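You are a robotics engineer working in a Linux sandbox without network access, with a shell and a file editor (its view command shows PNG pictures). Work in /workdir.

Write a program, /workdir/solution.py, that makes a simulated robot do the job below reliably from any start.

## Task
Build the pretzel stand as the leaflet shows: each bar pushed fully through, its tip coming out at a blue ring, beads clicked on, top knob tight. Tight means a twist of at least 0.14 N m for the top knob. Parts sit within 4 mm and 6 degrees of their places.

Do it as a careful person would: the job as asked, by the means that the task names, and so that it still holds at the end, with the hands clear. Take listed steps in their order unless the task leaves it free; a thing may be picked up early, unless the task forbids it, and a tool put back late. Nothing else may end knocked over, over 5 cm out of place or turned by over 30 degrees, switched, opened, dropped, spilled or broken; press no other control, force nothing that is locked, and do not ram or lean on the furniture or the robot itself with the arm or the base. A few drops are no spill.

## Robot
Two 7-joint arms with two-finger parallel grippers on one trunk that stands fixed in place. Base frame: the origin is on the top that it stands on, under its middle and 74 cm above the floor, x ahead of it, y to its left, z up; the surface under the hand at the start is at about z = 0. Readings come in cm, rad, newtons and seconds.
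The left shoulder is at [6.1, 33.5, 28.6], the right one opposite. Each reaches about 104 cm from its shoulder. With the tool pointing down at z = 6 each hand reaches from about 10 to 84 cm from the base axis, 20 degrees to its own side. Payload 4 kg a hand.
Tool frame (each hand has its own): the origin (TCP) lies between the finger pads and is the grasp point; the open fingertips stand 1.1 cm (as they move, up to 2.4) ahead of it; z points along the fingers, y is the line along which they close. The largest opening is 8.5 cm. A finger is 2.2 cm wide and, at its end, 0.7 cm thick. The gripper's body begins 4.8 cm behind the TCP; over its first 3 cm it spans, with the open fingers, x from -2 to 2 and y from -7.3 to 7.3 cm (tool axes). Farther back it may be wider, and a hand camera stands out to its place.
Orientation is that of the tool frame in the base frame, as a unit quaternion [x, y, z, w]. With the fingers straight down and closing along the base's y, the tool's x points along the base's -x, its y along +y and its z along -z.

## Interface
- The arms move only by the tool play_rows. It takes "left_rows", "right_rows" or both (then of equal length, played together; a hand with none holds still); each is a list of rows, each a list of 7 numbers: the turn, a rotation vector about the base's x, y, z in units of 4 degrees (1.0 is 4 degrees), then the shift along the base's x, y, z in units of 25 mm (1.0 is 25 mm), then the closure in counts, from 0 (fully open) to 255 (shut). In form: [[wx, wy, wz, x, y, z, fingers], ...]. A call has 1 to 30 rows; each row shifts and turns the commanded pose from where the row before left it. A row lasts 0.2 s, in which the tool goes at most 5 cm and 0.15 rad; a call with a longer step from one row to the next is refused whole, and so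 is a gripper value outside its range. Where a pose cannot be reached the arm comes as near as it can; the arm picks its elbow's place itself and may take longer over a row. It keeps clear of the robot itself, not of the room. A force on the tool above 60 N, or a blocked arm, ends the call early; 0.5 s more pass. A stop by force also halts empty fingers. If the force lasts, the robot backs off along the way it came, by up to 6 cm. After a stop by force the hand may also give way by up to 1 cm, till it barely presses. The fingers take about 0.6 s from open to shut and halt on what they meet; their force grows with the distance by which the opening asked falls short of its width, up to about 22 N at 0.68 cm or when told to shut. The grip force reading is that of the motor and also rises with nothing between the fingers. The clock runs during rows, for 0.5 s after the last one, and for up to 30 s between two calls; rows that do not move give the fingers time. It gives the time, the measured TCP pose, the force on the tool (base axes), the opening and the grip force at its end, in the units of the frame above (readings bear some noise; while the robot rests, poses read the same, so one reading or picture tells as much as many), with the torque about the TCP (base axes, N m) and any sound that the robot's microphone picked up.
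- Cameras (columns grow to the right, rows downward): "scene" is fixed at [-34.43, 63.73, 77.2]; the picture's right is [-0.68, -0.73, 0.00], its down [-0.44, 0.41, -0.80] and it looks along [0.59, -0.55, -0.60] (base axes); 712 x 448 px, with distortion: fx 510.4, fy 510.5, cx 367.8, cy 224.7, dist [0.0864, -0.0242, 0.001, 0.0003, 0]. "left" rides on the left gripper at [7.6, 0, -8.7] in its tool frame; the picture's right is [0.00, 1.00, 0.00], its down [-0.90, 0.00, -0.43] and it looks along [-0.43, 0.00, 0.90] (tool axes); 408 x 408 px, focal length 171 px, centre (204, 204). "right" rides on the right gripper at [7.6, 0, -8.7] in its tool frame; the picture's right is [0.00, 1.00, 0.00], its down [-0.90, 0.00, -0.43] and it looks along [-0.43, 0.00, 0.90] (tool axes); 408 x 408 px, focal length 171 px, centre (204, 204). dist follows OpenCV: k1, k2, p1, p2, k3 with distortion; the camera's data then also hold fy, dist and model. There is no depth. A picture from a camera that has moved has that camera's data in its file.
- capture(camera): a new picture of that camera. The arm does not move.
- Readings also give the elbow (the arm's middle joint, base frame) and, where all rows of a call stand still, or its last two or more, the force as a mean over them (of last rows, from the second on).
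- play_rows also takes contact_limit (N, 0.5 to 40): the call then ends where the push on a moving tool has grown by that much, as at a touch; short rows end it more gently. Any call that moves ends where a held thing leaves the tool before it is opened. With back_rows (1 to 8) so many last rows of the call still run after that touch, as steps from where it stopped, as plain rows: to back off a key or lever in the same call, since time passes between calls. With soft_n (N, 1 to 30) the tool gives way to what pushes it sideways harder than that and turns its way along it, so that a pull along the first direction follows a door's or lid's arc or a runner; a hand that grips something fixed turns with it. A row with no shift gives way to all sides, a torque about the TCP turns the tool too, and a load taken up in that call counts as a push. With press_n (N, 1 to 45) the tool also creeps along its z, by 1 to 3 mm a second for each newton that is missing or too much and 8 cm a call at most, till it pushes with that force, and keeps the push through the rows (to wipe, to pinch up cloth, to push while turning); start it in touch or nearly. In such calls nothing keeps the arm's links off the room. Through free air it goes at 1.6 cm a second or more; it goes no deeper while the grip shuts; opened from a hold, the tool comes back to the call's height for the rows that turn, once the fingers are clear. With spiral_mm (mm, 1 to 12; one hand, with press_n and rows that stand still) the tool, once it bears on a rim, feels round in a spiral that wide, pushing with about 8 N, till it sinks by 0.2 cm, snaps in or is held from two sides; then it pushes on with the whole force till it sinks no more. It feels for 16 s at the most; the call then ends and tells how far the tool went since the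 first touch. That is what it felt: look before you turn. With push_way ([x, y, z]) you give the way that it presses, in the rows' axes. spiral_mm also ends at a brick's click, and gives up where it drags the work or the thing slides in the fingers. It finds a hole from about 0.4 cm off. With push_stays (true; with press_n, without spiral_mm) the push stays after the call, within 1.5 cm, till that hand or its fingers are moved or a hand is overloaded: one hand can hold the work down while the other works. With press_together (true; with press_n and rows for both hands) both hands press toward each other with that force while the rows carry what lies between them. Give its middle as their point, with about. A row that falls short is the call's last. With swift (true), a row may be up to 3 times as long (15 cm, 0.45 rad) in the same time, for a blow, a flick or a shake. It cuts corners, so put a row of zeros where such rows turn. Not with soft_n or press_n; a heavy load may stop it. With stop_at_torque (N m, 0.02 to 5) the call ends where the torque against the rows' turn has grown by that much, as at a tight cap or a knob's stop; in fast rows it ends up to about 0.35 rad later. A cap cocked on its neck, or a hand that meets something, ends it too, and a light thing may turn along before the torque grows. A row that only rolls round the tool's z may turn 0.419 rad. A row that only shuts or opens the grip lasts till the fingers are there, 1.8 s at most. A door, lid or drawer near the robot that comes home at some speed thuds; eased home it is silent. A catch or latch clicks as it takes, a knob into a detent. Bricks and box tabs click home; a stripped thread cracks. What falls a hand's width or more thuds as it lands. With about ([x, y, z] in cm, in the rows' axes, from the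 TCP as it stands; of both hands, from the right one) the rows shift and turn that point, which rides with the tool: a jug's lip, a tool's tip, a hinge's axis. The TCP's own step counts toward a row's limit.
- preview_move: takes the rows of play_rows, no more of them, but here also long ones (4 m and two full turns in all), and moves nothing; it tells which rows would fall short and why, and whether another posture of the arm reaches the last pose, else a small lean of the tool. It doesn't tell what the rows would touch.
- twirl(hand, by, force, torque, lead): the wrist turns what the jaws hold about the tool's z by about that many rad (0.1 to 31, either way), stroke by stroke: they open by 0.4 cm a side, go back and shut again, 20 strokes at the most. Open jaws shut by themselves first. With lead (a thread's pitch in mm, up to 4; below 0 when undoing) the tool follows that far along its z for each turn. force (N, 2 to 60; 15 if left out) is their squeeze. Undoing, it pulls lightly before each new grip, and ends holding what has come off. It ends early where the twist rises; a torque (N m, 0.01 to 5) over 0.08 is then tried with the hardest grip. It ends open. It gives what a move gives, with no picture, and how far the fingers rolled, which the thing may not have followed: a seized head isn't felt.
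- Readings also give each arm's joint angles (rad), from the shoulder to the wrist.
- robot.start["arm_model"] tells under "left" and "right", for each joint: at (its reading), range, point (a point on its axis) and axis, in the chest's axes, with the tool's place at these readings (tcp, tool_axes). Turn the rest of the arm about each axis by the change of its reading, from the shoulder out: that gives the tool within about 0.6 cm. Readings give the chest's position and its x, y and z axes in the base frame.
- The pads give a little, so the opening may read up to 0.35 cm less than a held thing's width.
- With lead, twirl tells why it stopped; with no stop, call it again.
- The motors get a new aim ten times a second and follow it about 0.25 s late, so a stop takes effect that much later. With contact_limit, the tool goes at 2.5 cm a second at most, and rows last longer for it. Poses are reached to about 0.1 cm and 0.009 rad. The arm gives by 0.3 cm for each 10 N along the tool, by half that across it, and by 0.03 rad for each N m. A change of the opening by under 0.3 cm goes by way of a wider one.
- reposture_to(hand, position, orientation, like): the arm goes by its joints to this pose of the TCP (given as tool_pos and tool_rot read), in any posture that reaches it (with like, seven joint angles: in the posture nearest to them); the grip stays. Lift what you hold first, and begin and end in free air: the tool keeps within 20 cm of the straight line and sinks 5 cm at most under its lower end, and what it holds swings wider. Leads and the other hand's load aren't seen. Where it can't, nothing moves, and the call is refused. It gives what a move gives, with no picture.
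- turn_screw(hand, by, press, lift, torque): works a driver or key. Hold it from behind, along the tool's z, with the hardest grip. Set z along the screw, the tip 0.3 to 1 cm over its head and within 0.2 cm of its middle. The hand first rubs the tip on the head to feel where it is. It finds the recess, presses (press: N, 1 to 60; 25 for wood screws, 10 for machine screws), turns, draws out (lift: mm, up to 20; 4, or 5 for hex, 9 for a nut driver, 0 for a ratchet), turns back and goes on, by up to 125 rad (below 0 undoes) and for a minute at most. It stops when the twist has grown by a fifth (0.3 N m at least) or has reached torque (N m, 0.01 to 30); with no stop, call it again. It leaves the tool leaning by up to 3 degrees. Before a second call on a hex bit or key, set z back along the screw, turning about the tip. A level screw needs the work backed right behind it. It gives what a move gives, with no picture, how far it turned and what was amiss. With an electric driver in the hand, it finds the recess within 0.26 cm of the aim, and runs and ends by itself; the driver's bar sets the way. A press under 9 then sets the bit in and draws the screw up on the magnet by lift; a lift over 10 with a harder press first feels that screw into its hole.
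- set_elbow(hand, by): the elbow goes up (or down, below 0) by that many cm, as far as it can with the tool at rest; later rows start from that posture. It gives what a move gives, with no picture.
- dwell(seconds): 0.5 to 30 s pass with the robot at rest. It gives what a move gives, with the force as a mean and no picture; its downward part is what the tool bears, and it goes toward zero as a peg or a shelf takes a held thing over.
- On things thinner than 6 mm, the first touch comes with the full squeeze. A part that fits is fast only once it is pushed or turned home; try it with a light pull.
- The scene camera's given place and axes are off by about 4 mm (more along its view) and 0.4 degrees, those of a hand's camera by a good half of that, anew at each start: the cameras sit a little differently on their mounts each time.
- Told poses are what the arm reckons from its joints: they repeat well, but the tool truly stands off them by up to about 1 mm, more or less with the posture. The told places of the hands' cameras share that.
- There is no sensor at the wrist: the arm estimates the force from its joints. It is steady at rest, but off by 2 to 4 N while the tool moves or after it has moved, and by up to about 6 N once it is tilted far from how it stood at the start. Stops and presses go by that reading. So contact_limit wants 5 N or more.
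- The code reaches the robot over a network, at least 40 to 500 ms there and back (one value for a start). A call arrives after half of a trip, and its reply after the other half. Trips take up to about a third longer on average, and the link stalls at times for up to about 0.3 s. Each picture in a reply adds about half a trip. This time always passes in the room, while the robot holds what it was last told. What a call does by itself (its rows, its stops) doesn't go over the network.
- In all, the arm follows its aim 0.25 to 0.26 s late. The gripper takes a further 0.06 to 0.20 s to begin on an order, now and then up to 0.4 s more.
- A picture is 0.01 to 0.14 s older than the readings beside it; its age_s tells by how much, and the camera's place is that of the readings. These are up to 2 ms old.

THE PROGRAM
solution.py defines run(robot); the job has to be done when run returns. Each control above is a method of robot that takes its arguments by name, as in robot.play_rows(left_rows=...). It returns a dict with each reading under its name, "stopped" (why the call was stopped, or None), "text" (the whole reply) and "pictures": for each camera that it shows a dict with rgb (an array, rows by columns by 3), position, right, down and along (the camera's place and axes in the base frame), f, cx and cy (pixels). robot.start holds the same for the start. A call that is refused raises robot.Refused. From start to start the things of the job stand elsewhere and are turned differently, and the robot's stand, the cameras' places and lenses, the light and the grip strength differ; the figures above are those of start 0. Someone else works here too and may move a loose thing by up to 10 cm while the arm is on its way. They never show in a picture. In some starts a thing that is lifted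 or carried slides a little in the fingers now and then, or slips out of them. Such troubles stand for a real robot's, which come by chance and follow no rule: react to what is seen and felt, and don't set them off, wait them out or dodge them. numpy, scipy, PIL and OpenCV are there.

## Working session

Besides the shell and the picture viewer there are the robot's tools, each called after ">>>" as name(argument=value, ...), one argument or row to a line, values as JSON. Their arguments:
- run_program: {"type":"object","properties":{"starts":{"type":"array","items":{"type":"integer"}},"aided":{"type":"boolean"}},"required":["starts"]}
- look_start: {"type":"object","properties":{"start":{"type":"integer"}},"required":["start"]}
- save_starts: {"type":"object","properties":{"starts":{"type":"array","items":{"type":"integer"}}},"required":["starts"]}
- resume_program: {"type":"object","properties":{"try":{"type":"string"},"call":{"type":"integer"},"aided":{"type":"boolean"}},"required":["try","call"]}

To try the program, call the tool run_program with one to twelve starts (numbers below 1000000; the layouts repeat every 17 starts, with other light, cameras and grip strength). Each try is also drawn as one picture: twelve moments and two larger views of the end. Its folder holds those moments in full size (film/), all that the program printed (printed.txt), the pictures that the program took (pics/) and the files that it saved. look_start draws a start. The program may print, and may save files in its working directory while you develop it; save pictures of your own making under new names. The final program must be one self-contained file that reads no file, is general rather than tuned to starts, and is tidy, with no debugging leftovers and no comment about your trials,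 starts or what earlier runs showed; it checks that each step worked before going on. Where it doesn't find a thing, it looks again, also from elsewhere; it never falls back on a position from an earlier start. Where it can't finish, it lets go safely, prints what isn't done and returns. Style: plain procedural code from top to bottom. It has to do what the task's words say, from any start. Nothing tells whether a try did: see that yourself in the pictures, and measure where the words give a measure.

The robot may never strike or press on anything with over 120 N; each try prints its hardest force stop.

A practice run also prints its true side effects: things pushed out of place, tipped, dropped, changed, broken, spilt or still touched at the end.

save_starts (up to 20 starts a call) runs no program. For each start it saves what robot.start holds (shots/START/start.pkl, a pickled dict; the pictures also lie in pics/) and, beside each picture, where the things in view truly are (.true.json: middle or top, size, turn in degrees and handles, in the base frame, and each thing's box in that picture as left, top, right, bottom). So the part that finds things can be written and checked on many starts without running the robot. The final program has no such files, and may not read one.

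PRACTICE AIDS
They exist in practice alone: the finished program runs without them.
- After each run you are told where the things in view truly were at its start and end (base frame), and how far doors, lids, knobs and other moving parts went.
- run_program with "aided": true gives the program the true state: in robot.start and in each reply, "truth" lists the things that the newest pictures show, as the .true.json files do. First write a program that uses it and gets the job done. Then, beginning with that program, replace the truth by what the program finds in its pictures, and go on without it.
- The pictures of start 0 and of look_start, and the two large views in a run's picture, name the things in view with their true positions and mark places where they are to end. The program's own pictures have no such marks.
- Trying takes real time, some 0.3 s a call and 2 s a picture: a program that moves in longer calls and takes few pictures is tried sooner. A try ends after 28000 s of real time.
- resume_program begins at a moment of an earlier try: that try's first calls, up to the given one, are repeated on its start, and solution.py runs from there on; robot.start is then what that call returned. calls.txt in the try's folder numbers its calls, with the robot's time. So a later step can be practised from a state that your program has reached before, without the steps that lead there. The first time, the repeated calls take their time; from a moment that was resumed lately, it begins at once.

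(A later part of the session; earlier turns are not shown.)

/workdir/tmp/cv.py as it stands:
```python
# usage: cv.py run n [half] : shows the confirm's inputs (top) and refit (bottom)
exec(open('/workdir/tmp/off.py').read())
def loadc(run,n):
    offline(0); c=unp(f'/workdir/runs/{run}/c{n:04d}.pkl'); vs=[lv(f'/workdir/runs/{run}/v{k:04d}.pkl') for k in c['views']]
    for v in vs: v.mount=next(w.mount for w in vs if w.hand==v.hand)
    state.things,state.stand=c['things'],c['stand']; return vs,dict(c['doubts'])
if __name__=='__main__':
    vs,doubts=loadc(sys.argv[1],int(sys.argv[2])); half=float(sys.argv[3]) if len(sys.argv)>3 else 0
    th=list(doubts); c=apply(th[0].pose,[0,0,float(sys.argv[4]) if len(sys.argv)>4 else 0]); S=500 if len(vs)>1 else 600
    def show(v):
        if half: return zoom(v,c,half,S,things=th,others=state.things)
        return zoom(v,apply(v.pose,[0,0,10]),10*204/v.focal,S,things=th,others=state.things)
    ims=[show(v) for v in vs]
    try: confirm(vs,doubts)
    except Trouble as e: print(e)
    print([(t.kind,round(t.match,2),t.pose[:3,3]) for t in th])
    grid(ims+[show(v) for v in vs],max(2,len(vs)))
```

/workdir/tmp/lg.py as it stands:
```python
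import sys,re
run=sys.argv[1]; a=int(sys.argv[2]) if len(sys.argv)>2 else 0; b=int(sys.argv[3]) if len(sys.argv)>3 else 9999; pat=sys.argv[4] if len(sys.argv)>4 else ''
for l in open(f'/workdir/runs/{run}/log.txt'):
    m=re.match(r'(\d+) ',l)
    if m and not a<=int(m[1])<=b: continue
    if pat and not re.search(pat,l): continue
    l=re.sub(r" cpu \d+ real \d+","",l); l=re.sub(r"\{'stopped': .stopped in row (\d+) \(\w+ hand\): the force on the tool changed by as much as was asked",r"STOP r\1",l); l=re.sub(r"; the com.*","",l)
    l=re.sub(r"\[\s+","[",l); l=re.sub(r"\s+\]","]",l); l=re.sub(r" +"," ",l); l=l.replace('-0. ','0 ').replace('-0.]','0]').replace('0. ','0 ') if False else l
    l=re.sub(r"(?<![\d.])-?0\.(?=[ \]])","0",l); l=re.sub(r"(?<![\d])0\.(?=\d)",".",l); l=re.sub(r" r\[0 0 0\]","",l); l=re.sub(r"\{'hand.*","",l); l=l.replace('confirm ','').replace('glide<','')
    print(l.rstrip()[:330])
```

>>> run_program(
  starts=[1,3,10,11,13,6],
  aided=true,
)

```text
start 1: the program ran to its end; ended at 2454 s after 1034 calls; force stops 0; side effects: none; picture: runs/032_start1/film.png
truly, at the start (base frame, cm): round foot middle [24.3, -12.0, 1.5], turned -58.0 degrees; square post middle [43.0, -15.0, 1.5], turned -106.0 degrees; hanging bar middle [14.9, 27.7, 2.0], turned 174.0 degrees; hanging bar middle [19.9, 27.1, 2.0], turned -6.0 degrees; hanging bar middle [25.1, 26.6, 2.0], turned -6.0 degrees; hanging bar middle [30.3, 26.1, 2.0], turned -6.0 degrees; end bead middle [20.8, -37.2, 1.1], turned 89.0 degrees; end bead middle [34.7, -32.6, 1.1], turned 81.0 degrees; end bead middle [19.0, -48.6, 1.1], turned 61.0 degrees; end bead middle [43.8, -54.1, 1.1], turned -66.0 degrees; top knob middle [29.6, -29.4, 1.8], turned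 84.0 degrees; leaflet middle [56.3, 24.6, 13.3], turned -84.0 degrees
truly, at the end (base frame, cm): round foot middle [35.0, 1.0, 1.5], turned -4.0 degrees; square post middle [35.0, 1.0, 14.9], turned 177.0 degrees; hanging bar middle [35.0, 1.6, 25.5], turned -4.0 degrees; hanging bar middle [34.4, 1.0, 21.5], turned -90.0 degrees; hanging bar middle [35.0, 0.3, 17.5], turned 174.0 degrees; hanging bar middle [35.6, 0.9, 13.5], turned -93.0 degrees; end bead middle [35.3, 10.9, 17.5], turned -2.0 degrees; end bead middle [25.0, 1.3, 13.5], turned 88.0 degrees; end bead middle [45.0, 0.6, 21.5], turned -92.0 degrees; end bead middle [34.5, -9.0, 25.5], turned -3.0 degrees; top knob middle [35.0, 1.0, 29.8], turned -179.0 degrees; bar rest middle [22.5, 27.3, 1.0], turned -96.0 degrees; leaflet middle [56.3, 24.6, 13.3], turned -84.0 degrees
Trouble: the bead slipped out of the right hand.
Trouble: the bar is not where it was expected.
Trouble: the bead is not where it was expected.
Trouble: the bead is not where it was expected.
Trouble: the bead is not where it was expected.
The pretzel stand is built.

start 3: the program ran to its end; ended at 1264 s after 691 calls; force stops 0; side effects: ps post is still touched; ps bar2 is still touched; picture: runs/032_start3/film.png
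truly, at the start (base frame, cm): round foot middle [16.1, -7.3, 1.5], turned 166.0 degrees; square post middle [43.5, -17.0, 1.5], turned -79.0 degrees; hanging bar middle [26.1, 24.9, 2.0], turned -172.0 degrees; hanging bar middle [31.1, 25.5, 2.0], turned 7.0 degrees; hanging bar middle [36.2, 26.2, 2.0], turned 7.0 degrees; hanging bar middle [41.4, 26.9, 2.0], turned 7.0 degrees; end bead middle [35.3, -12.6, 1.1], turned -44.0 degrees; end bead middle [33.1, -34.2, 1.1], turned -35.0 degrees; end bead middle [18.1, -30.4, 1.1], turned 19.0 degrees; end bead middle [38.3, -40.8, 1.1], turned 19.0 degrees; top knob middle [32.6, -23.8, 1.8], turned -135.0 degrees; bar rest middle [33.7, 26.3, 1.0], turned -83.0 degrees; leaflet middle [60.1, 33.0, 13.3], turned -94.0 degrees
truly, at the end (base frame, cm): round foot middle [37.5, -1.3, 1.5], turned -3.0 degrees; square post middle [37.5, -1.3, 14.9], turned -4.0 degrees; hanging bar middle [26.1, 24.9, 2.0], turned -172.0 degrees; hanging bar middle [38.6, 11.9, 17.4], turned 0.0 degrees; hanging bar middle [36.7, -1.3, 13.5], turned 82.0 degrees; hanging bar middle [27.1, 40.0, 0.8], turned 86.0 degrees; end bead middle [35.3, -12.6, 1.1], turned -44.0 degrees; end bead middle [33.1, -34.2, 1.1], turned -35.0 degrees; end bead middle [18.1, -30.4, 1.1], turned 19.0 degrees; end bead middle [47.2, -1.9, 13.8], turned 87.0 degrees; top knob middle [32.6, -23.8, 1.8], turned -135.0 degrees; bar rest middle [33.7, 26.3, 1.0], turned -83.0 degrees; leaflet middle [60.1, 33.0, 13.3], turned -94.0 degrees
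Trouble: the bar did not go into its hole.
Trouble: the bar did not go into its hole.
Trouble: the bar is not where it was expected.
Trouble: the bar is not where it was expected.
Trouble: the bar is not where it was expected.
Trouble: the bar is not where it was expected.

start 10: the program ran to its end; ended at 1518 s after 700 calls; force stops 0; side effects: none; picture: runs/032_start10/film.png
truly, at the start (base frame, cm): round foot middle [27.6, 28.4, 1.5], turned 60.0 degrees; square post middle [27.3, 6.3, 1.5], turned -133.0 degrees; hanging bar middle [37.0, 53.4, 2.0], turned 158.0 degrees; hanging bar middle [41.7, 51.5, 2.0], turned -22.0 degrees; hanging bar middle [46.6, 49.6, 2.0], turned -22.0 degrees; hanging bar middle [51.4, 47.7, 2.0], turned -22.0 degrees; end bead middle [19.6, 12.0, 1.1], turned 60.0 degrees; end bead middle [15.1, 9.3, 1.1], turned 66.0 degrees; end bead middle [3.8, 11.6, 1.1], turned -51.0 degrees; top knob middle [10.4, 17.6, 1.8], turned 120.0 degrees; bar rest middle [44.4, 50.9, 1.0], turned -112.0 degrees; leaflet middle [69.3, 33.1, 13.3], turned -131.0 degrees
truly, at the end (base frame, cm): round foot middle [30.8, 19.2, 1.5], turned 86.0 degrees; square post middle [30.8, 19.2, 14.9], turned 177.0 degrees; hanging bar middle [30.2, 19.2, 21.5], turned -93.0 degrees; hanging bar middle [30.8, 18.6, 17.5], turned 177.0 degrees; hanging bar middle [30.8, 19.8, 25.5], turned -3.0 degrees; hanging bar middle [31.5, 19.2, 13.5], turned -94.0 degrees; end bead middle [20.9, 19.7, 13.5], turned 87.0 degrees; end bead middle [31.4, 29.2, 17.5], turned -3.0 degrees; end bead middle [40.8, 18.7, 21.5], turned 87.0 degrees; end bead middle [30.2, 9.2, 25.5], turned 177.0 degrees; top knob middle [30.8, 19.2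, 29.8], turned 77.0 degrees; bar rest middle [44.3, 51.0, 1.0], turned -111.0 degrees
Trouble: the bead is not where it was expected.
The pretzel stand is built.

start 11: the program ran to its end; ended at 1683 s after 762 calls; force stops 0; side effects: none; picture: runs/032_start11/film.png
truly, at the start (base frame, cm): round foot middle [16.4, -0.6, 1.5], turned 146.0 degrees; square post middle [39.6, -10.9, 1.5], turned -120.0 degrees; hanging bar middle [18.2, 31.2, 2.0], turned 150.0 degrees; hanging bar middle [22.6, 28.7, 2.0], turned -30.0 degrees; hanging bar middle [27.1, 26.1, 2.0], turned -30.0 degrees; hanging bar middle [31.6, 23.5, 2.0], turned -30.0 degrees; end bead middle [24.7, -29.0, 1.1], turned 35.0 degrees; end bead middle [6.7, -20.8, 1.1], turned 123.0 degrees; end bead middle [22.8, -41.7, 1.1], turned 61.0 degrees; end bead middle [29.3, -41.6, 1.1], turned -96.0 degrees; top knob middle [17.7, -28.4, 1.8], turned -103.0 degrees; leaflet middle [55.4, 37.7, 13.3], turned -93.0 degrees; bar rest middle [25.1, 27.8, 1.0], turned -120.0 degrees
truly, at the end (base frame, cm): round foot middle [37.2, 2.7, 1.5], turned 85.0 degrees; square post middle [37.2, 2.7, 14.9], turned 176.0 degrees; hanging bar middle [37.3, 3.3, 25.5], turned 179.0 degrees; hanging bar middle [36.6, 2.7, 21.5], turned 86.0 degrees; hanging bar middle [37.1, 2.0, 17.5], turned 176.0 degrees; hanging bar middle [37.8, 2.6, 13.5], turned -94.0 degrees; end bead middle [37.9, 12.5, 17.5], turned -4.0 degrees; end bead middle [47.2, 1.9, 21.5], turned -94.0 degrees; end bead middle [27.2, 3.4, 13.5], turned -94.0 degrees; top knob middle [37.2, 2.7, 29.8], turned -151.0 degrees; leaflet middle [55.4, 37.7, 13.3], turned -93.0 degrees; bar rest middle [25.1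, 27.8, 1.0], turned -120.0 degrees
Trouble: the bar is not where it was expected.
Trouble: the knob slipped out of the right hand.
The pretzel stand is built.

start 13: the program ran to its end; ended at 1810 s after 889 calls; force stops 0; side effects: none; picture: runs/032_start13/film.png
truly, at the start (base frame, cm): round foot middle [17.7, -11.9, 1.5], turned 124.0 degrees; square post middle [40.2, -27.5, 1.5], turned -85.0 degrees; hanging bar middle [21.1, 19.5, 2.0], turned 32.0 degrees; hanging bar middle [25.5, 22.3, 2.0], turned 32.0 degrees; hanging bar middle [29.9, 25.1, 2.0], turned 32.0 degrees; end bead middle [32.3, -32.2, 1.1], turned 170.0 degrees; end bead middle [27.8, -26.1, 1.1], turned 168.0 degrees; end bead middle [20.0, -26.0, 1.1], turned 116.0 degrees; end bead middle [29.6, -43.9, 1.1], turned -65.0 degrees; top knob middle [33.1, -19.8, 1.8], turned 58.0 degrees; leaflet middle [57.3, 32.2, 13.3], turned -91.0 degrees
truly, at the end (base frame, cm): round foot middle [36.7, 0.7, 1.5], turned 87.0 degrees; square post middle [36.7, 0.7, 14.9], turned 177.0 degrees; hanging bar middle [36.7, 1.2, 25.5], turned 177.0 degrees; hanging bar middle [36.1, 0.7, 21.5], turned 87.0 degrees; hanging bar middle [36.7, 0.1, 17.5], turned 177.0 degrees; hanging bar middle [37.3, 0.7, 13.5], turned -93.0 degrees; end bead middle [26.7, 1.3, 13.5], turned 87.0 degrees; end bead middle [46.7, 0.2, 21.5], turned -93.0 degrees; end bead middle [36.1, -9.3, 25.5], turned 177.0 degrees; end bead middle [37.3, 10.7, 17.5], turned 177.0 degrees; top knob middle [36.7, 0.7, 29.8], turned 74.0 degrees; leaflet middle [57.3, 32.2, 13.3], turned -91.0 degrees; bar rest middle [24.2, 20.4, 1.0], turned -51.0 degrees
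The pretzel stand is built.

start 6: the program ran to its end; ended at 1907 s after 841 calls; force stops 0; side effects: ps bead3 on the floor; picture: runs/032_start6/film.png
truly, at the start (base frame, cm): round foot middle [43.5, 20.1, 1.5], turned -163.0 degrees; square post middle [43.9, -9.2, 1.5], turned -99.0 degrees; hanging bar middle [18.1, 41.5, 2.0], turned -172.0 degrees; hanging bar middle [23.1, 42.2, 2.0], turned 8.0 degrees; hanging bar middle [28.2, 42.9, 2.0], turned 8.0 degrees; hanging bar middle [33.4, 43.7, 2.0], turned 8.0 degrees; end bead middle [31.6, -15.7, 1.1], turned -120.0 degrees; end bead middle [16.9, -18.3, 1.1], turned 23.0 degrees; end bead middle [19.7, -29.3, 1.1], turned -74.0 degrees; end bead middle [36.2, -22.6, 1.1], turned -142.0 degrees; top knob middle [33.2, -5.7, 1.8], turned -105.0 degrees; leaflet middle [61.0, 52.3, 13.3], turned -88.0 degrees; bar rest middle [25.7, 43.0, 1.0], turned -82.0 degrees
truly, at the end (base frame, cm): round foot middle [37.3, 4.7, 1.5], turned -92.0 degrees; square post middle [37.3, 4.7, 14.9], turned 180.0 degrees; hanging bar middle [18.0, 41.5, 2.0], turned -172.0 degrees; hanging bar middle [36.8, 4.7, 21.5], turned 90.0 degrees; hanging bar middle [37.3, 4.2, 17.5], turned 180.0 degrees; hanging bar middle [38.2, 4.7, 13.5], turned -98.0 degrees; end bead middle [27.6, 4.8, 13.8], turned 90.0 degrees; end bead middle [37.4, 14.8, 17.5], turned 0.0 degrees; end bead middle [18.9, -64.4, -72.8], turned 6.0 degrees; end bead middle [47.4, 4.7, 21.5], turned -90.0 degrees; top knob middle [33.2, -5.7, 1.8], turned -105.0 degrees; bar rest middle [25.5, 43.0, 1.0], turned -82.0 degrees
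Trouble: the post slipped out of the right hand.
Trouble: the right hand did not get hold of its part.
Trouble: the bead slipped out of the right hand.
Trouble: no bead is to be seen.
Trouble: no bead is to be seen.
Trouble: no bead is to be seen.
```

```bash
cd /workdir; for s in 6 3; do echo == $s; python3 tmp/lg.py 032_start$s 0 2000 'TROUBLE|OUT|found|wiggle|END|==' | cut -c1-250; done
```

```text
== 6
4 == let_go t 4.7
4 == survey t 4.7
28 found True foot[43.6,20.0,3.0]m1.00 post[45.4,2.3,1.5]m.87 bar[28.1,44.2,1.9]m1.00 bar[17.9,42.8,1.9]m1.00 bar[33.3,44.9,1.9]m1.00 bar[22.9,43.5,1.9]m1.00 knob[33.1,-5.9,1.8]m.89 bead[16.9,-18.2,1.1]m.70 bead[19.7,-29.2,1.1]m.84 bead[31.6,-15.6,1.
51 found True foot[43.5,20.1,3.0]m1.00 post[45.4,2.5,1.5]m.87 bar[18.0,42.7,1.8]m1.00 bar[23.0,43.3,1.8]m1.00 bar[33.4,44.7,1.9]m1.00 bar[28.2,44.1,1.8]m1.00 knob[33.2,-5.7,1.8]m.99 bead[16.9,-18.1,1.1]m.89 bead[19.6,-29.2,1.1]m.94 bead[31.5,-15.6,1.
51 == set_post t 93.2
67 REFUSED reposture_to it found no way there; nothing moved
69 TROUBLE the post slipped out of the right hand ['try_to_go:537', '<genexpr>:537', 'travel:522', 'check_load:615']
69 == let_go t 144.3
69 == survey t 144.3
95 found True foot[43.5,20.0,3.0]m.95 post[63.7,-7.7,1.5]m.92? bar[18.0,42.6,1.8]m1.00 bar[23.0,43.3,1.8]m1.00 bar[28.2,44.0,1.8]m1.00 bar[33.3,44.7,1.8]m1.00 knob[33.1,-5.8,1.8]m.93 bead[16.8,-18.1,1.1]m.86 bead[19.6,-29.2,1.1]m.92 bead[31.5,-15.6,1
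95 == set_post t 193.0
128 - wiggle right t 266.4
135 == slide_stand t 278.5
148 == build_level 0 t 309.4
226 TROUBLE the right hand did not get hold of its part ['fetch:1125', 'pick:1028', 'take:1011', 'shut_on:607']
226 == let_go t 475.9
228 == survey t 482.2
257 found True foot[37.2,5.9,3.0]m.78 post[37.1,6.0,3.0]m.84S bar[37.1,7.5,13.6]m.99S bar[28.1,44.0,1.9]m1.00 bar[18.0,42.6,2.0]m1.00 bar[23.0,43.3,2.0]m1.00 knob[33.2,-5.7,1.8]m.96 bead[16.8,-18.1,1.1]m.90 bead[31.5,-15.7,1.1]m.90 bead[29.2,-23.9,1.
257 == build_level 0 t 536.3
293 REFUSED reposture_to it found no way there; nothing moved
295 REFUSED reposture_to it found no way there; nothing moved
298 REFUSED reposture_to it found no way there; nothing moved
326 OUT 0 [.17 -.01] [(0, .15, 89)] ([37.1, 5.5, 14.9], 0)
326 == build_level 1 t 688.8
407 TROUBLE the bead slipped out of the right hand ['try_to_go:537', '<genexpr>:537', 'travel:522', 'check_load:615']
407 == let_go t 863.3
408 == survey t 866.6
434 found False foot[37.0,5.2,3.0]m.71 post[37.0,5.2,3.0]m.79S bar[37.0,6.7,17.5]m.98S bar[22.9,43.5,1.6]m.99 bar[17.9,42.8,1.6]m.98 knob[33.1,-5.7,1.8]m.99 bead[16.8,-18.2,1.1]m.81 bead[29.2,-23.9,1.1]m.90? clutter 43
457 found False foot[37.0,5.2,3.0]m.76 post[37.1,5.2,3.1]m.81S bar[37.0,6.8,17.6]m.98S bar[17.9,42.7,1.8]m.97 bar[23.0,43.3,1.8]m.97 knob[33.2,-5.7,1.8]m.93 bead[16.9,-18.2,1.1]m.87 bead[29.3,-23.9,1.1]m.84? clutter 60
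485 found False foot[37.0,5.3,3.0]m.76 post[37.2,5.3,3.1]m.77S bar[37.1,6.8,17.5]m.88S bar[18.0,42.5,2.1]m.97 bar[22.9,43.2,2.0]m.97 knob[33.3,-5.6,1.8]m.91 bead[16.9,-18.1,1.1]m.82 bead[29.3,-23.8,1.1]m.87? clutter 39
485 == build_level 1 t 1042.1
545 OUT 1 [.01 .26] [(1, .05, 90), (0, .25, 89)] ([37.0, 4.9, 14.9], 0)
545 == build_level 2 t 1197.6
666 OUT 2 [-.01 .01] [(2, -.05, 90), (1, .05, 90), (0, .25, 89)] ([37.3, 4.9, 14.9], 0)
666 == build_level 3 t 1449.1
676 TROUBLE no bead is to be seen ['build_level:1468', 'make_ready:1114']
676 == let_go t 1476.3
677 == survey t 1477.5
702 found False foot[37.4,4.7,3.0]m.74 post[37.4,4.6,3.0]m.87S bar[17.9,42.5,2.0]m.98 knob[33.3,-5.7,1.8]m.95 clutter 53
725 found False foot[37.4,4.7,3.0]m.74 post[37.4,4.6,3.0]m.87S bar[17.9,42.5,2.0]m.99 knob[33.3,-5.7,1.8]m.89 clutter 55
757 found False foot[37.4,4.7,3.0]m.75 post[37.4,4.7,3.0]m.86S bar[17.9,42.5,2.1]m.98 knob[33.3,-5.7,1.8]m.91 clutter 40
757 == build_level 3 t 1669.0
757 TROUBLE no bead is to be seen ['build_level:1468', 'make_ready:1114']
757 == let_go t 1669.0
758 == survey t 1702.7
783 found False foot[37.3,4.8,3.0]m.70 post[37.3,4.7,3.0]m.88S bar[17.8,42.6,2.0]m.91 knob[33.2,-5.6,1.8]m.95 clutter 64
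814 found False foot[37.4,4.7,3.0]m.71 post[37.3,4.7,3.0]m.87S bar[17.9,42.5,2.2]m.94 knob[33.2,-5.7,1.8]m.92 clutter 63
841 found False foot[37.4,4.7,3.0]m.71 post[37.4,4.7,3.0]m.81S bar[17.9,42.5,2.1]m.96 knob[33.2,-5.6,1.8]m.90 clutter 45
841 == build_level 3 t 1906.6
841 TROUBLE no bead is to be seen ['build_level:1468', 'make_ready:1114']
841 END t 1906.6 troubles 6
== 3
4 == let_go t 2.8
4 == survey t 2.8
27 found True foot[16.1,-7.3,3.0]m.99 post[41.0,-5.4,1.5]m.83 bar[41.5,27.8,1.7]m.98 bar[36.3,27.1,1.7]m.93 bar[26.1,25.9,1.8]m.91 bar[31.1,26.5,1.7]m.94 knob[32.6,-23.8,1.8]m.96 bead[33.1,-34.2,1.0]m.96 bead[38.4,-40.8,1.0]m1.00 bead[18.1,-30.4,1.0]
52 found True foot[16.1,-7.3,3.0]m.96 post[41.0,-5.4,1.5]m.82 bar[41.4,27.8,1.9]m.94 bar[36.2,27.1,1.9]m.91 bar[26.1,25.8,2.0]m.92 bar[31.1,26.5,1.9]m.92 knob[32.6,-23.8,1.8]m.87 bead[38.3,-40.8,1.0]m1.00 bead[33.0,-34.2,1.0]m.90 bead[18.1,-30.4,1.0]
52 == set_post t 86.0
87 == slide_stand t 159.8
98 == build_level 0 t 188.3
165 TROUBLE the bar did not go into its hole ['set_bar:1350', 'thread_bar:1330']
165 == let_go t 290.3
173 == survey t 306.2
197 found True foot[37.8,-1.6,3.0]m.73 post[37.7,-1.5,3.1]m.73S bar[38.7,43.8,1.1]m.98? bar[31.1,26.4,2.1]m.97 bar[26.1,25.8,2.2]m.95 bar[36.3,27.1,2.1]m.94 knob[32.7,-23.8,1.8]m.91 bead[18.1,-30.3,1.0]m1.00 bead[38.3,-40.8,1.0]m.93 bead[33.1,-34.2,1
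197 == slide_stand t 342.2
210 == build_level 0 t 382.8
275 TROUBLE the bar did not go into its hole ['set_bar:1350', 'thread_bar:1330']
275 == let_go t 472.2
283 == survey t 488.5
308 found True foot[35.5,2.7,3.0]m.75 post[35.4,2.8,3.1]m.73S bar[31.1,43.1,1.4]m.96? bar[26.1,25.8,2.0]m.95 bar[31.1,26.5,2.0]m.96 bar[36.2,27.2,2.0]m.94 knob[32.7,-23.8,1.8]m.87 bead[38.4,-40.8,1.0]m1.00 bead[33.1,-34.2,1.0]m.99 bead[18.1,-30.4,1.0
308 == slide_stand t 526.9
322 == build_level 0 t 572.6
415 OUT 0 [.15 -.03] [(0, .25, 88)] ([37.0, -.9, 14.9], 0)
415 == build_level 1 t 736.1
462 TROUBLE the bar is not where it was expected ['set_bar:1350', 'thread_bar:1324', 'confirm:1673', 'confirm:945']
462 == let_go t 818.5
470 == survey t 836.5
495 found True foot[37.3,-.8,3.0]m.70 post[37.3,-.9,3.1]m.69S bar[31.3,39.9,1.1]m.97? bar[26.1,25.8,2.1]m.94 bar[31.1,26.4,2.0]m.95 knob[32.7,-23.8,1.8]m.86 bead[18.1,-30.4,1.0]m1.00 bead[33.1,-34.2,1.0]m.92 bead[35.4,-12.5,1.0]m.90 clutter 59
495 == build_level 1 t 873.2
538 TROUBLE the bar is not where it was expected ['set_bar:1350', 'thread_bar:1324', 'confirm:1673', 'confirm:945']
538 == let_go t 950.8
543 REFUSED reposture_to it found no way there; nothing moved
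546 REFUSED reposture_to it found no way there; nothing moved
554 == survey t 990.7
584 found True foot[37.4,-1.0,3.0]m.69 post[37.4,-1.1,3.1]m.72S bar[31.3,40.0,.9]m.91? bar[31.2,45.9,.9]m.87? bar[26.1,25.9,2.1]m.94 knob[32.7,-23.8,1.8]m.82 bead[33.1,-34.2,1.0]m1.00 bead[18.1,-30.4,1.0]m.93 bead[35.4,-12.6,1.1]m.91 clutter 46
584 == build_level 1 t 1045.2
623 TROUBLE the bar is not where it was expected ['set_bar:1350', 'thread_bar:1324', 'confirm:1673', 'confirm:945']
623 == let_go t 1126.2
632 == survey t 1144.3
657 found True foot[37.6,-1.3,3.0]m.71 post[37.6,-1.3,3.1]m.72S bar[28.4,39.8,1.2]m.98? bar[31.2,45.6,1.3]m.98? bar[26.1,25.8,2.1]m.93 knob[32.6,-23.8,1.8]m.85 bead[33.1,-34.2,1.0]m.99 bead[18.1,-30.4,1.0]m.93 bead[35.4,-12.6,1.1]m.92 clutter 62
657 == build_level 1 t 1180.9
691 TROUBLE the bar is not where it was expected ['set_bar:1350', 'thread_bar:1324', 'confirm:1673', 'confirm:945']
691 END t 1263.7 troubles 6
```

```bash
cd /workdir && export OMP_NUM_THREADS=1 OPENBLAS_NUM_THREADS=1; python3 tmp/lg.py 032_start3 98 700 'thread_bar|pick' | grep -v STOP | cut -c1-215 | head -60; python3 tmp/cv.py 032_start3 691 9 9
```

```text
114 pick [114] | bar m.97 [41.41 27.92 1.89] d[0 0 -.13] r[.6 -.6 0] E[.14 .1 -.11]
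121 pick [121] | bar m.97 [41.36 27.94 7.91] d[.05 -.05 -.01] r[-.1 0 0] E[.19 .12 -.09]
129 thread_bar [128, 129] | bar m.96 [37.38 16.28 13.64] d[.13 .01 -.05] r[-.1 -.3 0] E[.18 .05 .13] | post m.90 [37.51 -.31 3.01] d[-.06 -.21 0] r[-.4 -.2 -.2] E[.12 .04 -.04]
132 thread_bar [131, 132] | bar m.95 [37.51 14. 13.63] d[.05 .01 0] E[.2 .07 .13] | post m.87 [37.51 -.3 3.05] d[.02 -.01 .04] r[-.1 -.1 0] E[.11 .04 0]
140 thread_bar [140] | bar m.62 [36.92 14.02 13.64] d[0 .59 0] r[-.4 0 0] E[-.4 .09 .14] | post m1.00 [37.57 -.27 3.05] d[.03 -.05 0] r[-.2 -.1 .5] E[.13 .06 0]
145 thread_bar [145] | bar m.49 [37.48 13.9 13.66] d[0 -.01 0] r[.3 0 0] E[-.41 .07 .15] | post m.98 [37.69 -.59 3.05] d[-.33 -.13 0] r[0 .1 0] E[.17 .05 0]
149 thread_bar [149] | bar m.54 [37.48 13.64 13.75] d[0 0 .01] r[.2 0 0] E[-.42 .11 .15] | post m.99 [37.74 -.83 3.05] d[-.23 -.05 0] r[0 0 .1] E[.12 .01 0]
154 thread_bar [154] | bar m.57 [37.56 13.46 13.47] d[0 0 .02] r[-.3 0 0] E[-.44 .03 .16] | post m.95 [37.85 -1.07 3.05] d[-.24 -.11 0] r[.1 .1 .3] E[.14 .09 0]
159 thread_bar [159] | bar m.55 [37.59 13.21 13.98] d[0 .01 .02] r[-.1 0 0] E[-.4 .08 .17] | post m.96 [37.99 -1.17 3.05] d[-.1 -.14 0] r[-.1 -.4 .3] E[.25 .11 0]
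165 TROUBLE the bar did not go into its hole ['set_bar:1350', 'thread_bar:1330']
216 pick [216] | bar m.99 [38.54 43.9 .79] d[-.31 .03 -.17] r[.7 -.7 0] E[.11 .19 -.03]
224 pick [224] | bar m.93 [38.51 43.92 6.8] d[-.04 .02 -.01] r[-.2 -.8 0] E[.08 .22 -.03]
233 thread_bar [232, 233] | bar m.86 [35.64 20.42 13.71] d[.18 -.02 -.03] r[-.1 -.9 0] E[.21 .1 .1] | post m.90 [35.17 3.99 3.05] d[.09 -.12 .05] r[-.5 -.1 -.4] E[.17 -.03 0]
239 thread_bar [238, 239] | bar m.87 [35.58 18.26 13.7] d[.04 .01 -.02] r[-.1 0 0] E[.24 .13 .19] | post m.91 [35.19 4.08 3.05] d[.1 -.01 -.01] r[-.1 0 -.5] E[.17 .06 0]
251 thread_bar [251] | bar m.53 [35.16 18.35 13.54] d[0 .62 0] r[.3 0 0] E[-.37 .22 .14] | post m1.00 [35.24 4.12 3.05] d[.04 -.06 0] r[0 -.1 .6] E[.12 .08 0]
256 thread_bar [256] | bar m.65 [35.55 18.36 13.64] d[0 .01 .02] r[-.2 0 0] E[-.38 .13 .14] | post m.99 [35.36 3.82 3.05] d[-.29 -.13 0] r[-.1 -.2 .7] E[.11 -.05 -.01]
263 thread_bar [263] | bar m.64 [35.58 18.09 13.75] d[0 .01 .02] r[-.7 0 0] E[-.46 .06 .15] | post m.99 [35.45 3.57 3.05] d[-.25 -.09 0] r[.1 .3 .3] E[.21 .05 -.01]
267 thread_bar [267] | bar m.68 [35.63 17.79 13.42] d[0 -.01 .01] r[.4 0 0] E[-.38 .06 .12] | post m.98 [35.57 3.33 3.05] d[-.24 -.12 0] r[-.1 -.2 .5] E[.21 .08 0]
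271 thread_bar [271] | bar m.60 [35.49 17.6 13.92] d[0 .02 .02] r[.2 0 0] E[-.41 .07 .12] | post m.98 [35.66 3.14 3.05] d[-.19 -.1 0] r[.1 -.2 .3] E[.23 .06 0]
275 TROUBLE the bar did not go into its hole ['set_bar:1350', 'thread_bar:1330']
328 pick [328] | bar m.98 [36.22 27.25 1.96] d[-.02 0 -.07] r[.6 -.7 0] E[.14 .13 -.05]
336 pick [336] | bar m.93 [36.36 27.16 7.95] d[.03 -.09 .02] r[.1 .6 0] E[.18 .14 .05]
342 thread_bar [341, 342] | bar m.95 [38.08 16.32 13.55] d[.08 0 -.03] r[-.2 -.7 0] E[.23 .09 .14] | post m.92 [37.25 -.25 3.] d[-.02 -.11 0] r[-.4 -.1 -.2] E[.16 -.07 -.05]
345 thread_bar [344, 345] | bar m.94 [37.99 13.97 13.59] d[.07 0 -.02] E[.23 .05 .19] | post m.91 [37.32 -.2 3.02] d[.06 -.07 .02] r[-.2 -.1 -.6] E[.2 -.03 -.03]
358 thread_bar [358] | bar m.47 [37.64 14.08 13.57] d[0 .56 0] r[1.6 0 0] E[-.3 .16 .16] | post m.95 [37.36 -.18 3.01] d[.02 -.04 -.01] r[-.2 -.5 .3] E[.08 -.02 -.04]
384 pick [384] | bead m1.00 [38.33 -40.85 1.05] d[-.04 -.03 0] E[.03 -.05 -.05]
389 pick [389] | bead m.87 [38.32 -40.82 7.02] d[.01 .02 .02] E[.02 -.02 .02]
431 pick [431] | bar m.98 [30.96 43.45 1.07] d[-.37 .35 -.02] r[-.7 -.6 0] E[.16 .09 .25]
439 pick [439] | bar m.97 [30.93 43.36 6.99] d[-.07 -.04 -.01] r[-.1 -1.5 0] E[.13 0 .15]
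448 thread_bar [447, 448] | bar m.84 [37.18 15.52 17.38] d[-.12 .02 .06] r[0 -.5 0] E[.17 .09 .08] | post m.75 [37.48 -.63 3.13] d[-.36 -.23 .1] r[-.9 .6 -1.3] E[.16 -.03 .08]
452 thread_bar [451, 452] | bar m.87 [37.77 13.4 17.78] d[-.09 -.02 .06] r[0 .3 0] E[.14 .07 -.03] | post m.83 [37.51 -.72 3.05] d[-.04 .09 -.09] r[.5 .1 .1] E[.17 -.01 -.01]
462 thread_bar [462] | bar m.43 [37.7 13.56 17.62] d[0 0 0] E[.17 .03 .01] | post m.95 [37.51 -.72 3.05] d[0 0 0] E[.17 -.01 -.01]
462 TROUBLE the bar is not where it was expected ['set_bar:1350', 'thread_bar:1324', 'confirm:1673', 'confirm:945']
500 pick [500] | bar m.96 [31.12 26.58 1.91] d[-.1 -.06 -.14] r[.9 -.5 0] E[.14 .16 -.09]
508 pick [508] | bar m.89 [31.17 26.53 7.97] d[.08 -.05 .04] r[-.4 .7 0] E[.19 .11 .08]
517 thread_bar [516, 517] | bar m.85 [37.94 15.69 17.27] d[-.22 .07 -.07] r[0 -.4 0] E[.1 .06 -.13] | post m.92 [37.49 -.8 3.1] d[-.16 -.08 .04] r[0 .3 -1.] E[.17 .03 .05]
521 thread_bar [520, 521] | bar m.88 [38.2 13.59 17.55] d[.02 .02 -.06] r[.1 0 0] E[.14 .16 -.15] | post m.92 [37.48 -.78 3.14] d[.01 -.03 .04] r[0 0 .2] E[.16 .06 .09]
534 thread_bar [534] | bar m.57 [37.6 13.5 17.57] d[0 .55 .01] r[-.8 0 0] E[-.46 .17 -.13] | post m.96 [37.53 -.83 3.14] d[-.06 .05 0] r[.1 .2 -1.4] E[.17 .03 .09]
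538 thread_bar [538] | bar m.45 [38.56 13.74 17.54] d[0 0 0] E[-.42 .22 -.16] | post m.97 [37.53 -.83 3.14] d[0 0 0] E[.17 .23 .09]
538 TROUBLE the bar is not where it was expected ['set_bar:1350', 'thread_bar:1324', 'confirm:1673', 'confirm:945']
587 pick [587] | bar m1.00 [31.14 39.94 .7] d[-.2 -.01 .16] r[-.9 -.4 0] E[.11 -.06 -.13]
592 pick [592] | bar m.95 [31.12 39.64 6.76] d[-.05 -.36 .06] r[-.4 -.1 0] E[.09 .04 -.07]
604 thread_bar [603, 604] | bar m.84 [38.42 15.46 17.49] d[-.06 -.02 -.05] r[-.2 -1.2 0] E[.16 .23 -.03] | post m.81 [37.62 -1.05 3.1] d[-.25 -.07 -.01] r[0 .5 -.2] E[.24 -.02 .05]
607 thread_bar [606, 607] | bar m.86 [38.39 13.34 17.47] d[-.1 .02 -.1] r[-.1 -.2 0] E[.21 .32 -.13] | post m.80 [37.65 -1.05 3.1] d[-.03 0 0] r[0 0 .1] E[.27 -.01 .05]
619 thread_bar [619] | bar m.60 [38.39 13.31 17.59] d[0 .03 .02] r[-.3 0 0] E[.12 .38 -.12] | post m.98 [37.62 -.94 3.1] d[.03 -.1 0] r[0 -.2 -.2] E[.19 .08 .05]
623 thread_bar [623] | bar m.27 [38.52 13.5 17.52] d[0 0 0] E[.15 .38 -.18] | post m.95 [37.62 -.94 3.1] d[0 0 0] E[-.01 .38 .05]
623 TROUBLE the bar is not where it was expected ['set_bar:1350', 'thread_bar:1324', 'confirm:1673', 'confirm:945']
660 pick [660] | bar m1.00 [31.08 45.91 .87] d[-.44 .29 .16] r[-.5 -.8 0] E[.15 .01 .04]
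665 pick [665] | bar m.98 [30.97 45.89 6.83] d[-.06 -.03 .12] r[-.1 -.6 0] E[.04 .09 0]
677 thread_bar [676, 677] | bar m.73 [38.63 15.27 17.69] d[.17 .01 -.12] r[.2 .1 0] E[.18 .15 .19] | post m.78 [37.8 -1.34 3.07] d[-.24 -.02 .01] r[.3 .3 -.6] E[.18 .02 .02]
681 thread_bar [680, 681] | bar m.73 [38.76 13.03 17.48] d[-.03 0 .01] r[.2 .7 0] E[.19 .1 .2] | post m.76 [37.78 -1.31 3.14] d[.02 -.03 .07] r[-.1 0 .1] E[.15 .04 .09]
691 thread_bar [691] | bar m.44 [38.83 12.98 17.56] d[0 0 0] E[.16 .16 .16] | post m.98 [37.78 -1.31 3.14] d[0 0 0] E[.15 .04 .09]
691 TROUBLE the bar is not where it was expected ['set_bar:1350', 'thread_bar:1324', 'confirm:1673', 'confirm:945']
the bar is not where it was expected
[('bar', np.float64(0.44), array([38.83, 12.98, 17.56])), ('post', np.float64(0.98), array([37.78, -1.31,  3.14]))]
```

View /workdir/tmp/a.png

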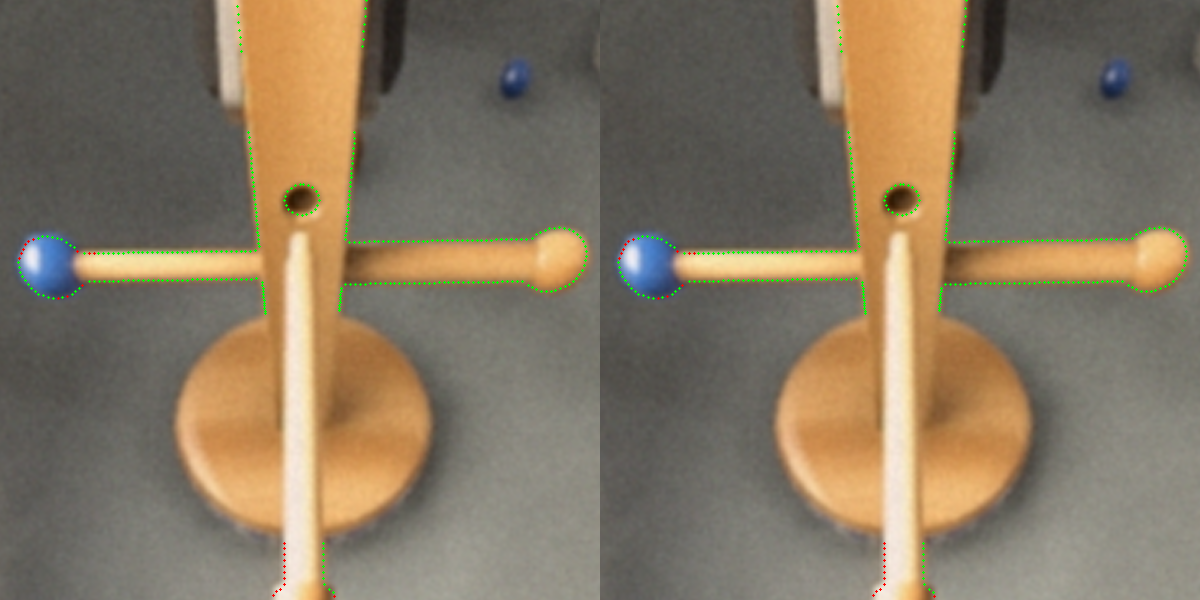

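```bash
cd /workdir && for s in 1 10 11 13; do echo == $s; python3 tmp/lg.py 032_start$s 0 2000 'TROUBLE|OUT|wiggle|END|examine|shift_aside' | cut -c1-170; done
```

```text
== 1
178 TROUBLE the bead slipped out of the right hand ['try_to_go:537', '<genexpr>:537', 'travel:522', 'check_load:615']
261 OUT 0 [.05 .02] [(0, .05, 90)] ([34.9, 1.3, 14.9], 0)
372 OUT 1 [.03 -.07] [(1, -.05, 90), (0, .05, 90)] ([35.1, 1.0, 14.9], 0)
474 OUT 2 [.01 -.06] [(2, -.05, 90), (1, -.05, 90), (0, .05, 90)] ([35.2, 1.0, 14.9], 0)
485 - examine bead t 1041.9
533 TROUBLE the bar is not where it was expected ['set_bar:1350', 'thread_bar:1324', 'confirm:1673', 'confirm:945']
632 TROUBLE the bead is not where it was expected ['fetch:1125', 'pick:1030', 'confirm:1673', 'confirm:945']
662 - examine bead t 1413.1
677 - shift_aside bead t 1460.4
694 - examine bead t 1495.5
710 TROUBLE the bead is not where it was expected ['examine:965']
735 - examine bead t 1579.6
750 - shift_aside bead t 1634.2
768 - examine bead t 1672.2
783 - shift_aside bead t 1702.5
803 - examine bead t 1749.2
846 TROUBLE the bead is not where it was expected ['fetch:1125', 'pick:1030', 'confirm:1673', 'confirm:945']
936 OUT 3 [-.01 -.05] [(3, .06, 90), (2, -.05, 90), (1, -.05, 90), (0, .05, 90)] ([35.3, .9, 14.9], 0)
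936 - shift_aside knob t 2041.7
1005 OUT 0 [.06 .19] [(3, .05, 90), (2, .05, 90), (1, .15, 90), (0, .06, 90)] ([35.0, 1.0, 14.9], 0)
1016 OUT 1 [.1 .16] [(3, .05, 90), (2, .05, 90), (1, .15, 90), (0, .06, 90)] ([35.0, 1.0, 14.9], 0)
1025 OUT 2 [.02 .07] [(3, .05, 90), (2, .05, 90), (1, .15, 90), (0, .06, 90)] ([35.0, 1.0, 14.9], 0)
1032 OUT 3 [.15 .35] [(3, .05, 90), (2, .05, 90), (1, .15, 90), (0, .06, 90)] ([35.0, 1.0, 14.9], 0)
1034 END t 2454.0 troubles 5
== 10
49 - shift_aside post t 80.8
101 - wiggle right t 179.8
197 TROUBLE the bead is not where it was expected ['fetch:1125', 'pick:1030', 'confirm:1673', 'confirm:945']
291 OUT 0 [.07 .18] [(0, .15, 89)] ([31.0, 20.1, 14.9], 0)
398 OUT 1 [.05 .3] [(1, .05, 90), (0, .05, 90)] ([31.0, 19.8, 14.9], 0)
504 OUT 2 [.05 .2] [(2, -.05, 90), (1, .05, 90), (0, .15, 90)] ([31.1, 19.5, 14.9], 0)
514 - shift_aside bar t 982.5
623 OUT 3 [.08 .25] [(2, .05, 90), (1, .05, 90), (3, -.05, 90), (0, .05, 90)] ([31.2, 19.2, 14.9], 0)
679 OUT 0 [.1 .14] [(2, .05, 90), (1, .05, 90), (3, .05, 90), (0, .15, 90)] ([30.8, 19.2, 14.9], 0)
687 OUT 1 [.03 .11] [(2, .05, 90), (1, .05, 90), (3, .05, 90), (0, .15, 90)] ([30.8, 19.2, 14.9], 0)
695 OUT 2 [.06 .19] [(2, .05, 90), (1, .05, 90), (3, .05, 90), (0, .15, 90)] ([30.8, 19.2, 14.9], 0)
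699 OUT 3 [.05 .14] [(2, .05, 90), (1, .05, 90), (3, .05, 90), (0, .15, 90)] ([30.8, 19.2, 14.9], 0)
700 END t 1517.9 troubles 1
== 11
52 - shift_aside post t 90.7
213 OUT 0 [.06 -.03] [(0, .15, 89)] ([37.4, 3.4, 14.9], 0)
322 OUT 1 [.14 .19] [(1, .05, 90), (0, .05, 90)] ([37.3, 3.0, 14.9], 0)
428 OUT 2 [0 .04] [(2, -.05, 90), (1, .15, 90), (0, .15, 90)] ([37.5, 2.8, 14.9], 0)
474 TROUBLE the bar is not where it was expected ['set_bar:1350', 'thread_bar:1324', 'confirm:1673', 'confirm:945']
599 OUT 3 [.01 -.11] [(3, -.05, 90), (2, -.05, 90), (1, .15, 90), (0, .15, 90)] ([37.6, 2.7, 14.9], 0)
599 - shift_aside knob t 1175.9
613 TROUBLE the knob slipped out of the right hand ['try_to_go:537', '<genexpr>:537', 'travel:522', 'check_load:615']
638 - examine knob t 1242.9
650 - shift_aside knob t 1284.5
667 ! put_down<shift_aside r F [-.4, -.6, -.5] STOP r11
669 - examine knob t 1322.1
737 OUT 0 [.09 .12] [(3, .06, 89), (2, .05, 90), (1, .16, 90), (0, .06, 90)] ([37.2, 2.7, 14.9], 0)
743 OUT 1 [.16 .1] [(3, .06, 89), (2, .05, 90), (1, .16, 90), (0, .06, 90)] ([37.2, 2.7, 14.9], 0)
751 OUT 2 [.03 .04] [(3, .06, 89), (2, .05, 90), (1, .16, 90), (0, .06, 90)] ([37.2, 2.7, 14.9], 0)
760 OUT 3 [.12 .08] [(3, .06, 89), (2, .05, 90), (1, .16, 90), (0, .06, 90)] ([37.2, 2.7, 14.9], 0)
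762 END t 1682.8 troubles 2
== 13
200 OUT 0 [.06 .2] [(0, .05, 90)] ([37.0, 1.6, 14.9], 0)
210 - shift_aside bar t 386.8
321 OUT 1 [.07 .1] [(1, .05, 90), (0, .05, 90)] ([37.1, 1.2, 14.9], 0)
331 - shift_aside bar t 605.2
445 OUT 2 [.04 .14] [(2, .05, 90), (1, .05, 90), (0, -.05, 90)] ([36.8, 1.1, 14.9], 0)
455 - shift_aside bar t 824.1
567 OUT 3 [.02 .12] [(3, .05, 90), (2, -.05, 90), (1, -.05, 90), (0, .05, 90)] ([36.9, .7, 14.9], 0)
627 OUT 0 [-.02 -.03] [(3, .05, 90), (2, .05, 90), (1, .05, 90), (0, .05, 90)] ([36.7, .7, 14.9], 0)
633 OUT 1 [.15 .23] [(3, .05, 90), (2, .05, 90), (1, .05, 90), (0, .05, 90)] ([36.7, .7, 14.9], 0)
642 OUT 2 [.11 .19] [(3, .05, 90), (2, .05, 90), (1, .05, 90), (0, .05, 90)] ([36.7, .7, 14.9], 0)
649 OUT 3 [.28 .53] [(3, .05, 90), (2, .05, 90), (1, .05, 90), (0, .05, 90)] ([36.7, .7, 14.9], 0)
668 OUT 3 [.31 .77] [(3, -.05, 90), (2, .05, 90), (1, .05, 90), (0, .05, 90)] ([36.7, .7, 14.9], 0)
684 OUT 3 [.22 .56] [(3, -.04, 90), (2, .05, 90), (1, .05, 90), (0, .05, 90)] ([36.7, .7, 14.9], 0)
699 OUT 0 [.1 .32] [(3, -.04, 90), (2, .05, 90), (1, .05, 90), (0, .05, 90)] ([36.7, .7, 14.9], 0)
708 OUT 1 [.24 .32] [(3, -.04, 90), (2, .05, 90), (1, .05, 90), (0, .05, 90)] ([36.7, .7, 14.9], 0)
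730 OUT 1 [.4 .69] [(3, .05, 90), (2, .06, 90), (1, -.05, 90), (0, .05, 90)] ([36.7, .7, 14.9], 0)
753 OUT 1 [.16 .28] [(3, .05, 90), (2, .06, 90), (1, -.05, 90), (0, .05, 90)] ([36.7, .7, 14.9], 0)
763 OUT 2 [.05 .05] [(3, .05, 90), (2, .06, 90), (1, -.05, 90), (0, .05, 90)] ([36.7, .7, 14.9], 0)
770 OUT 3 [.22 .59] [(3, .05, 90), (2, .06, 90), (1, -.05, 90), (0, .05, 90)] ([36.7, .7, 14.9], 0)
783 OUT 3 [.25 .61] [(3, .05, 90), (2, .05, 90), (1, .05, 90), (0, .05, 90)] ([36.7, .7, 14.9], 0)
799 OUT 3 [.21 .56] [(3, -.05, 90), (2, .05, 90), (1, .05, 90), (0, .05, 90)] ([36.7, .7, 14.9], 0)
812 OUT 0 [.05 .22] [(3, -.05, 90), (2, .05, 90), (1, .05, 90), (0, .05, 90)] ([36.7, .7, 14.9], 0)
820 OUT 1 [.37 .65] [(3, -.05, 90), (2, .05, 90), (1, .05, 90), (0, .05, 90)] ([36.7, .7, 14.9], 0)
841 OUT 1 [.12 .19] [(3, .05, 90), (2, .06, 90), (1, -.05, 90), (0, .05, 90)] ([36.7, .7, 14.9], 0)
851 OUT 2 [.05 .02] [(3, .05, 90), (2, .06, 90), (1, -.05, 90), (0, .05, 90)] ([36.7, .7, 14.9], 0)
858 OUT 3 [.25 .51] [(3, .05, 90), (2, .06, 90), (1, -.05, 90), (0, .05, 90)] ([36.7, .7, 14.9], 0)
872 OUT 3 [.31 .71] [(3, -.05, 90), (2, .05, 90), (1, .05, 90), (0, .05, 90)] ([36.7, .7, 14.9], 0)
887 OUT 3 [.26 .59] [(3, -.05, 90), (2, .05, 90), (1, .05, 90), (0, .05, 90)] ([36.7, .7, 14.9], 0)
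889 END t 1809.9 troubles 0
```

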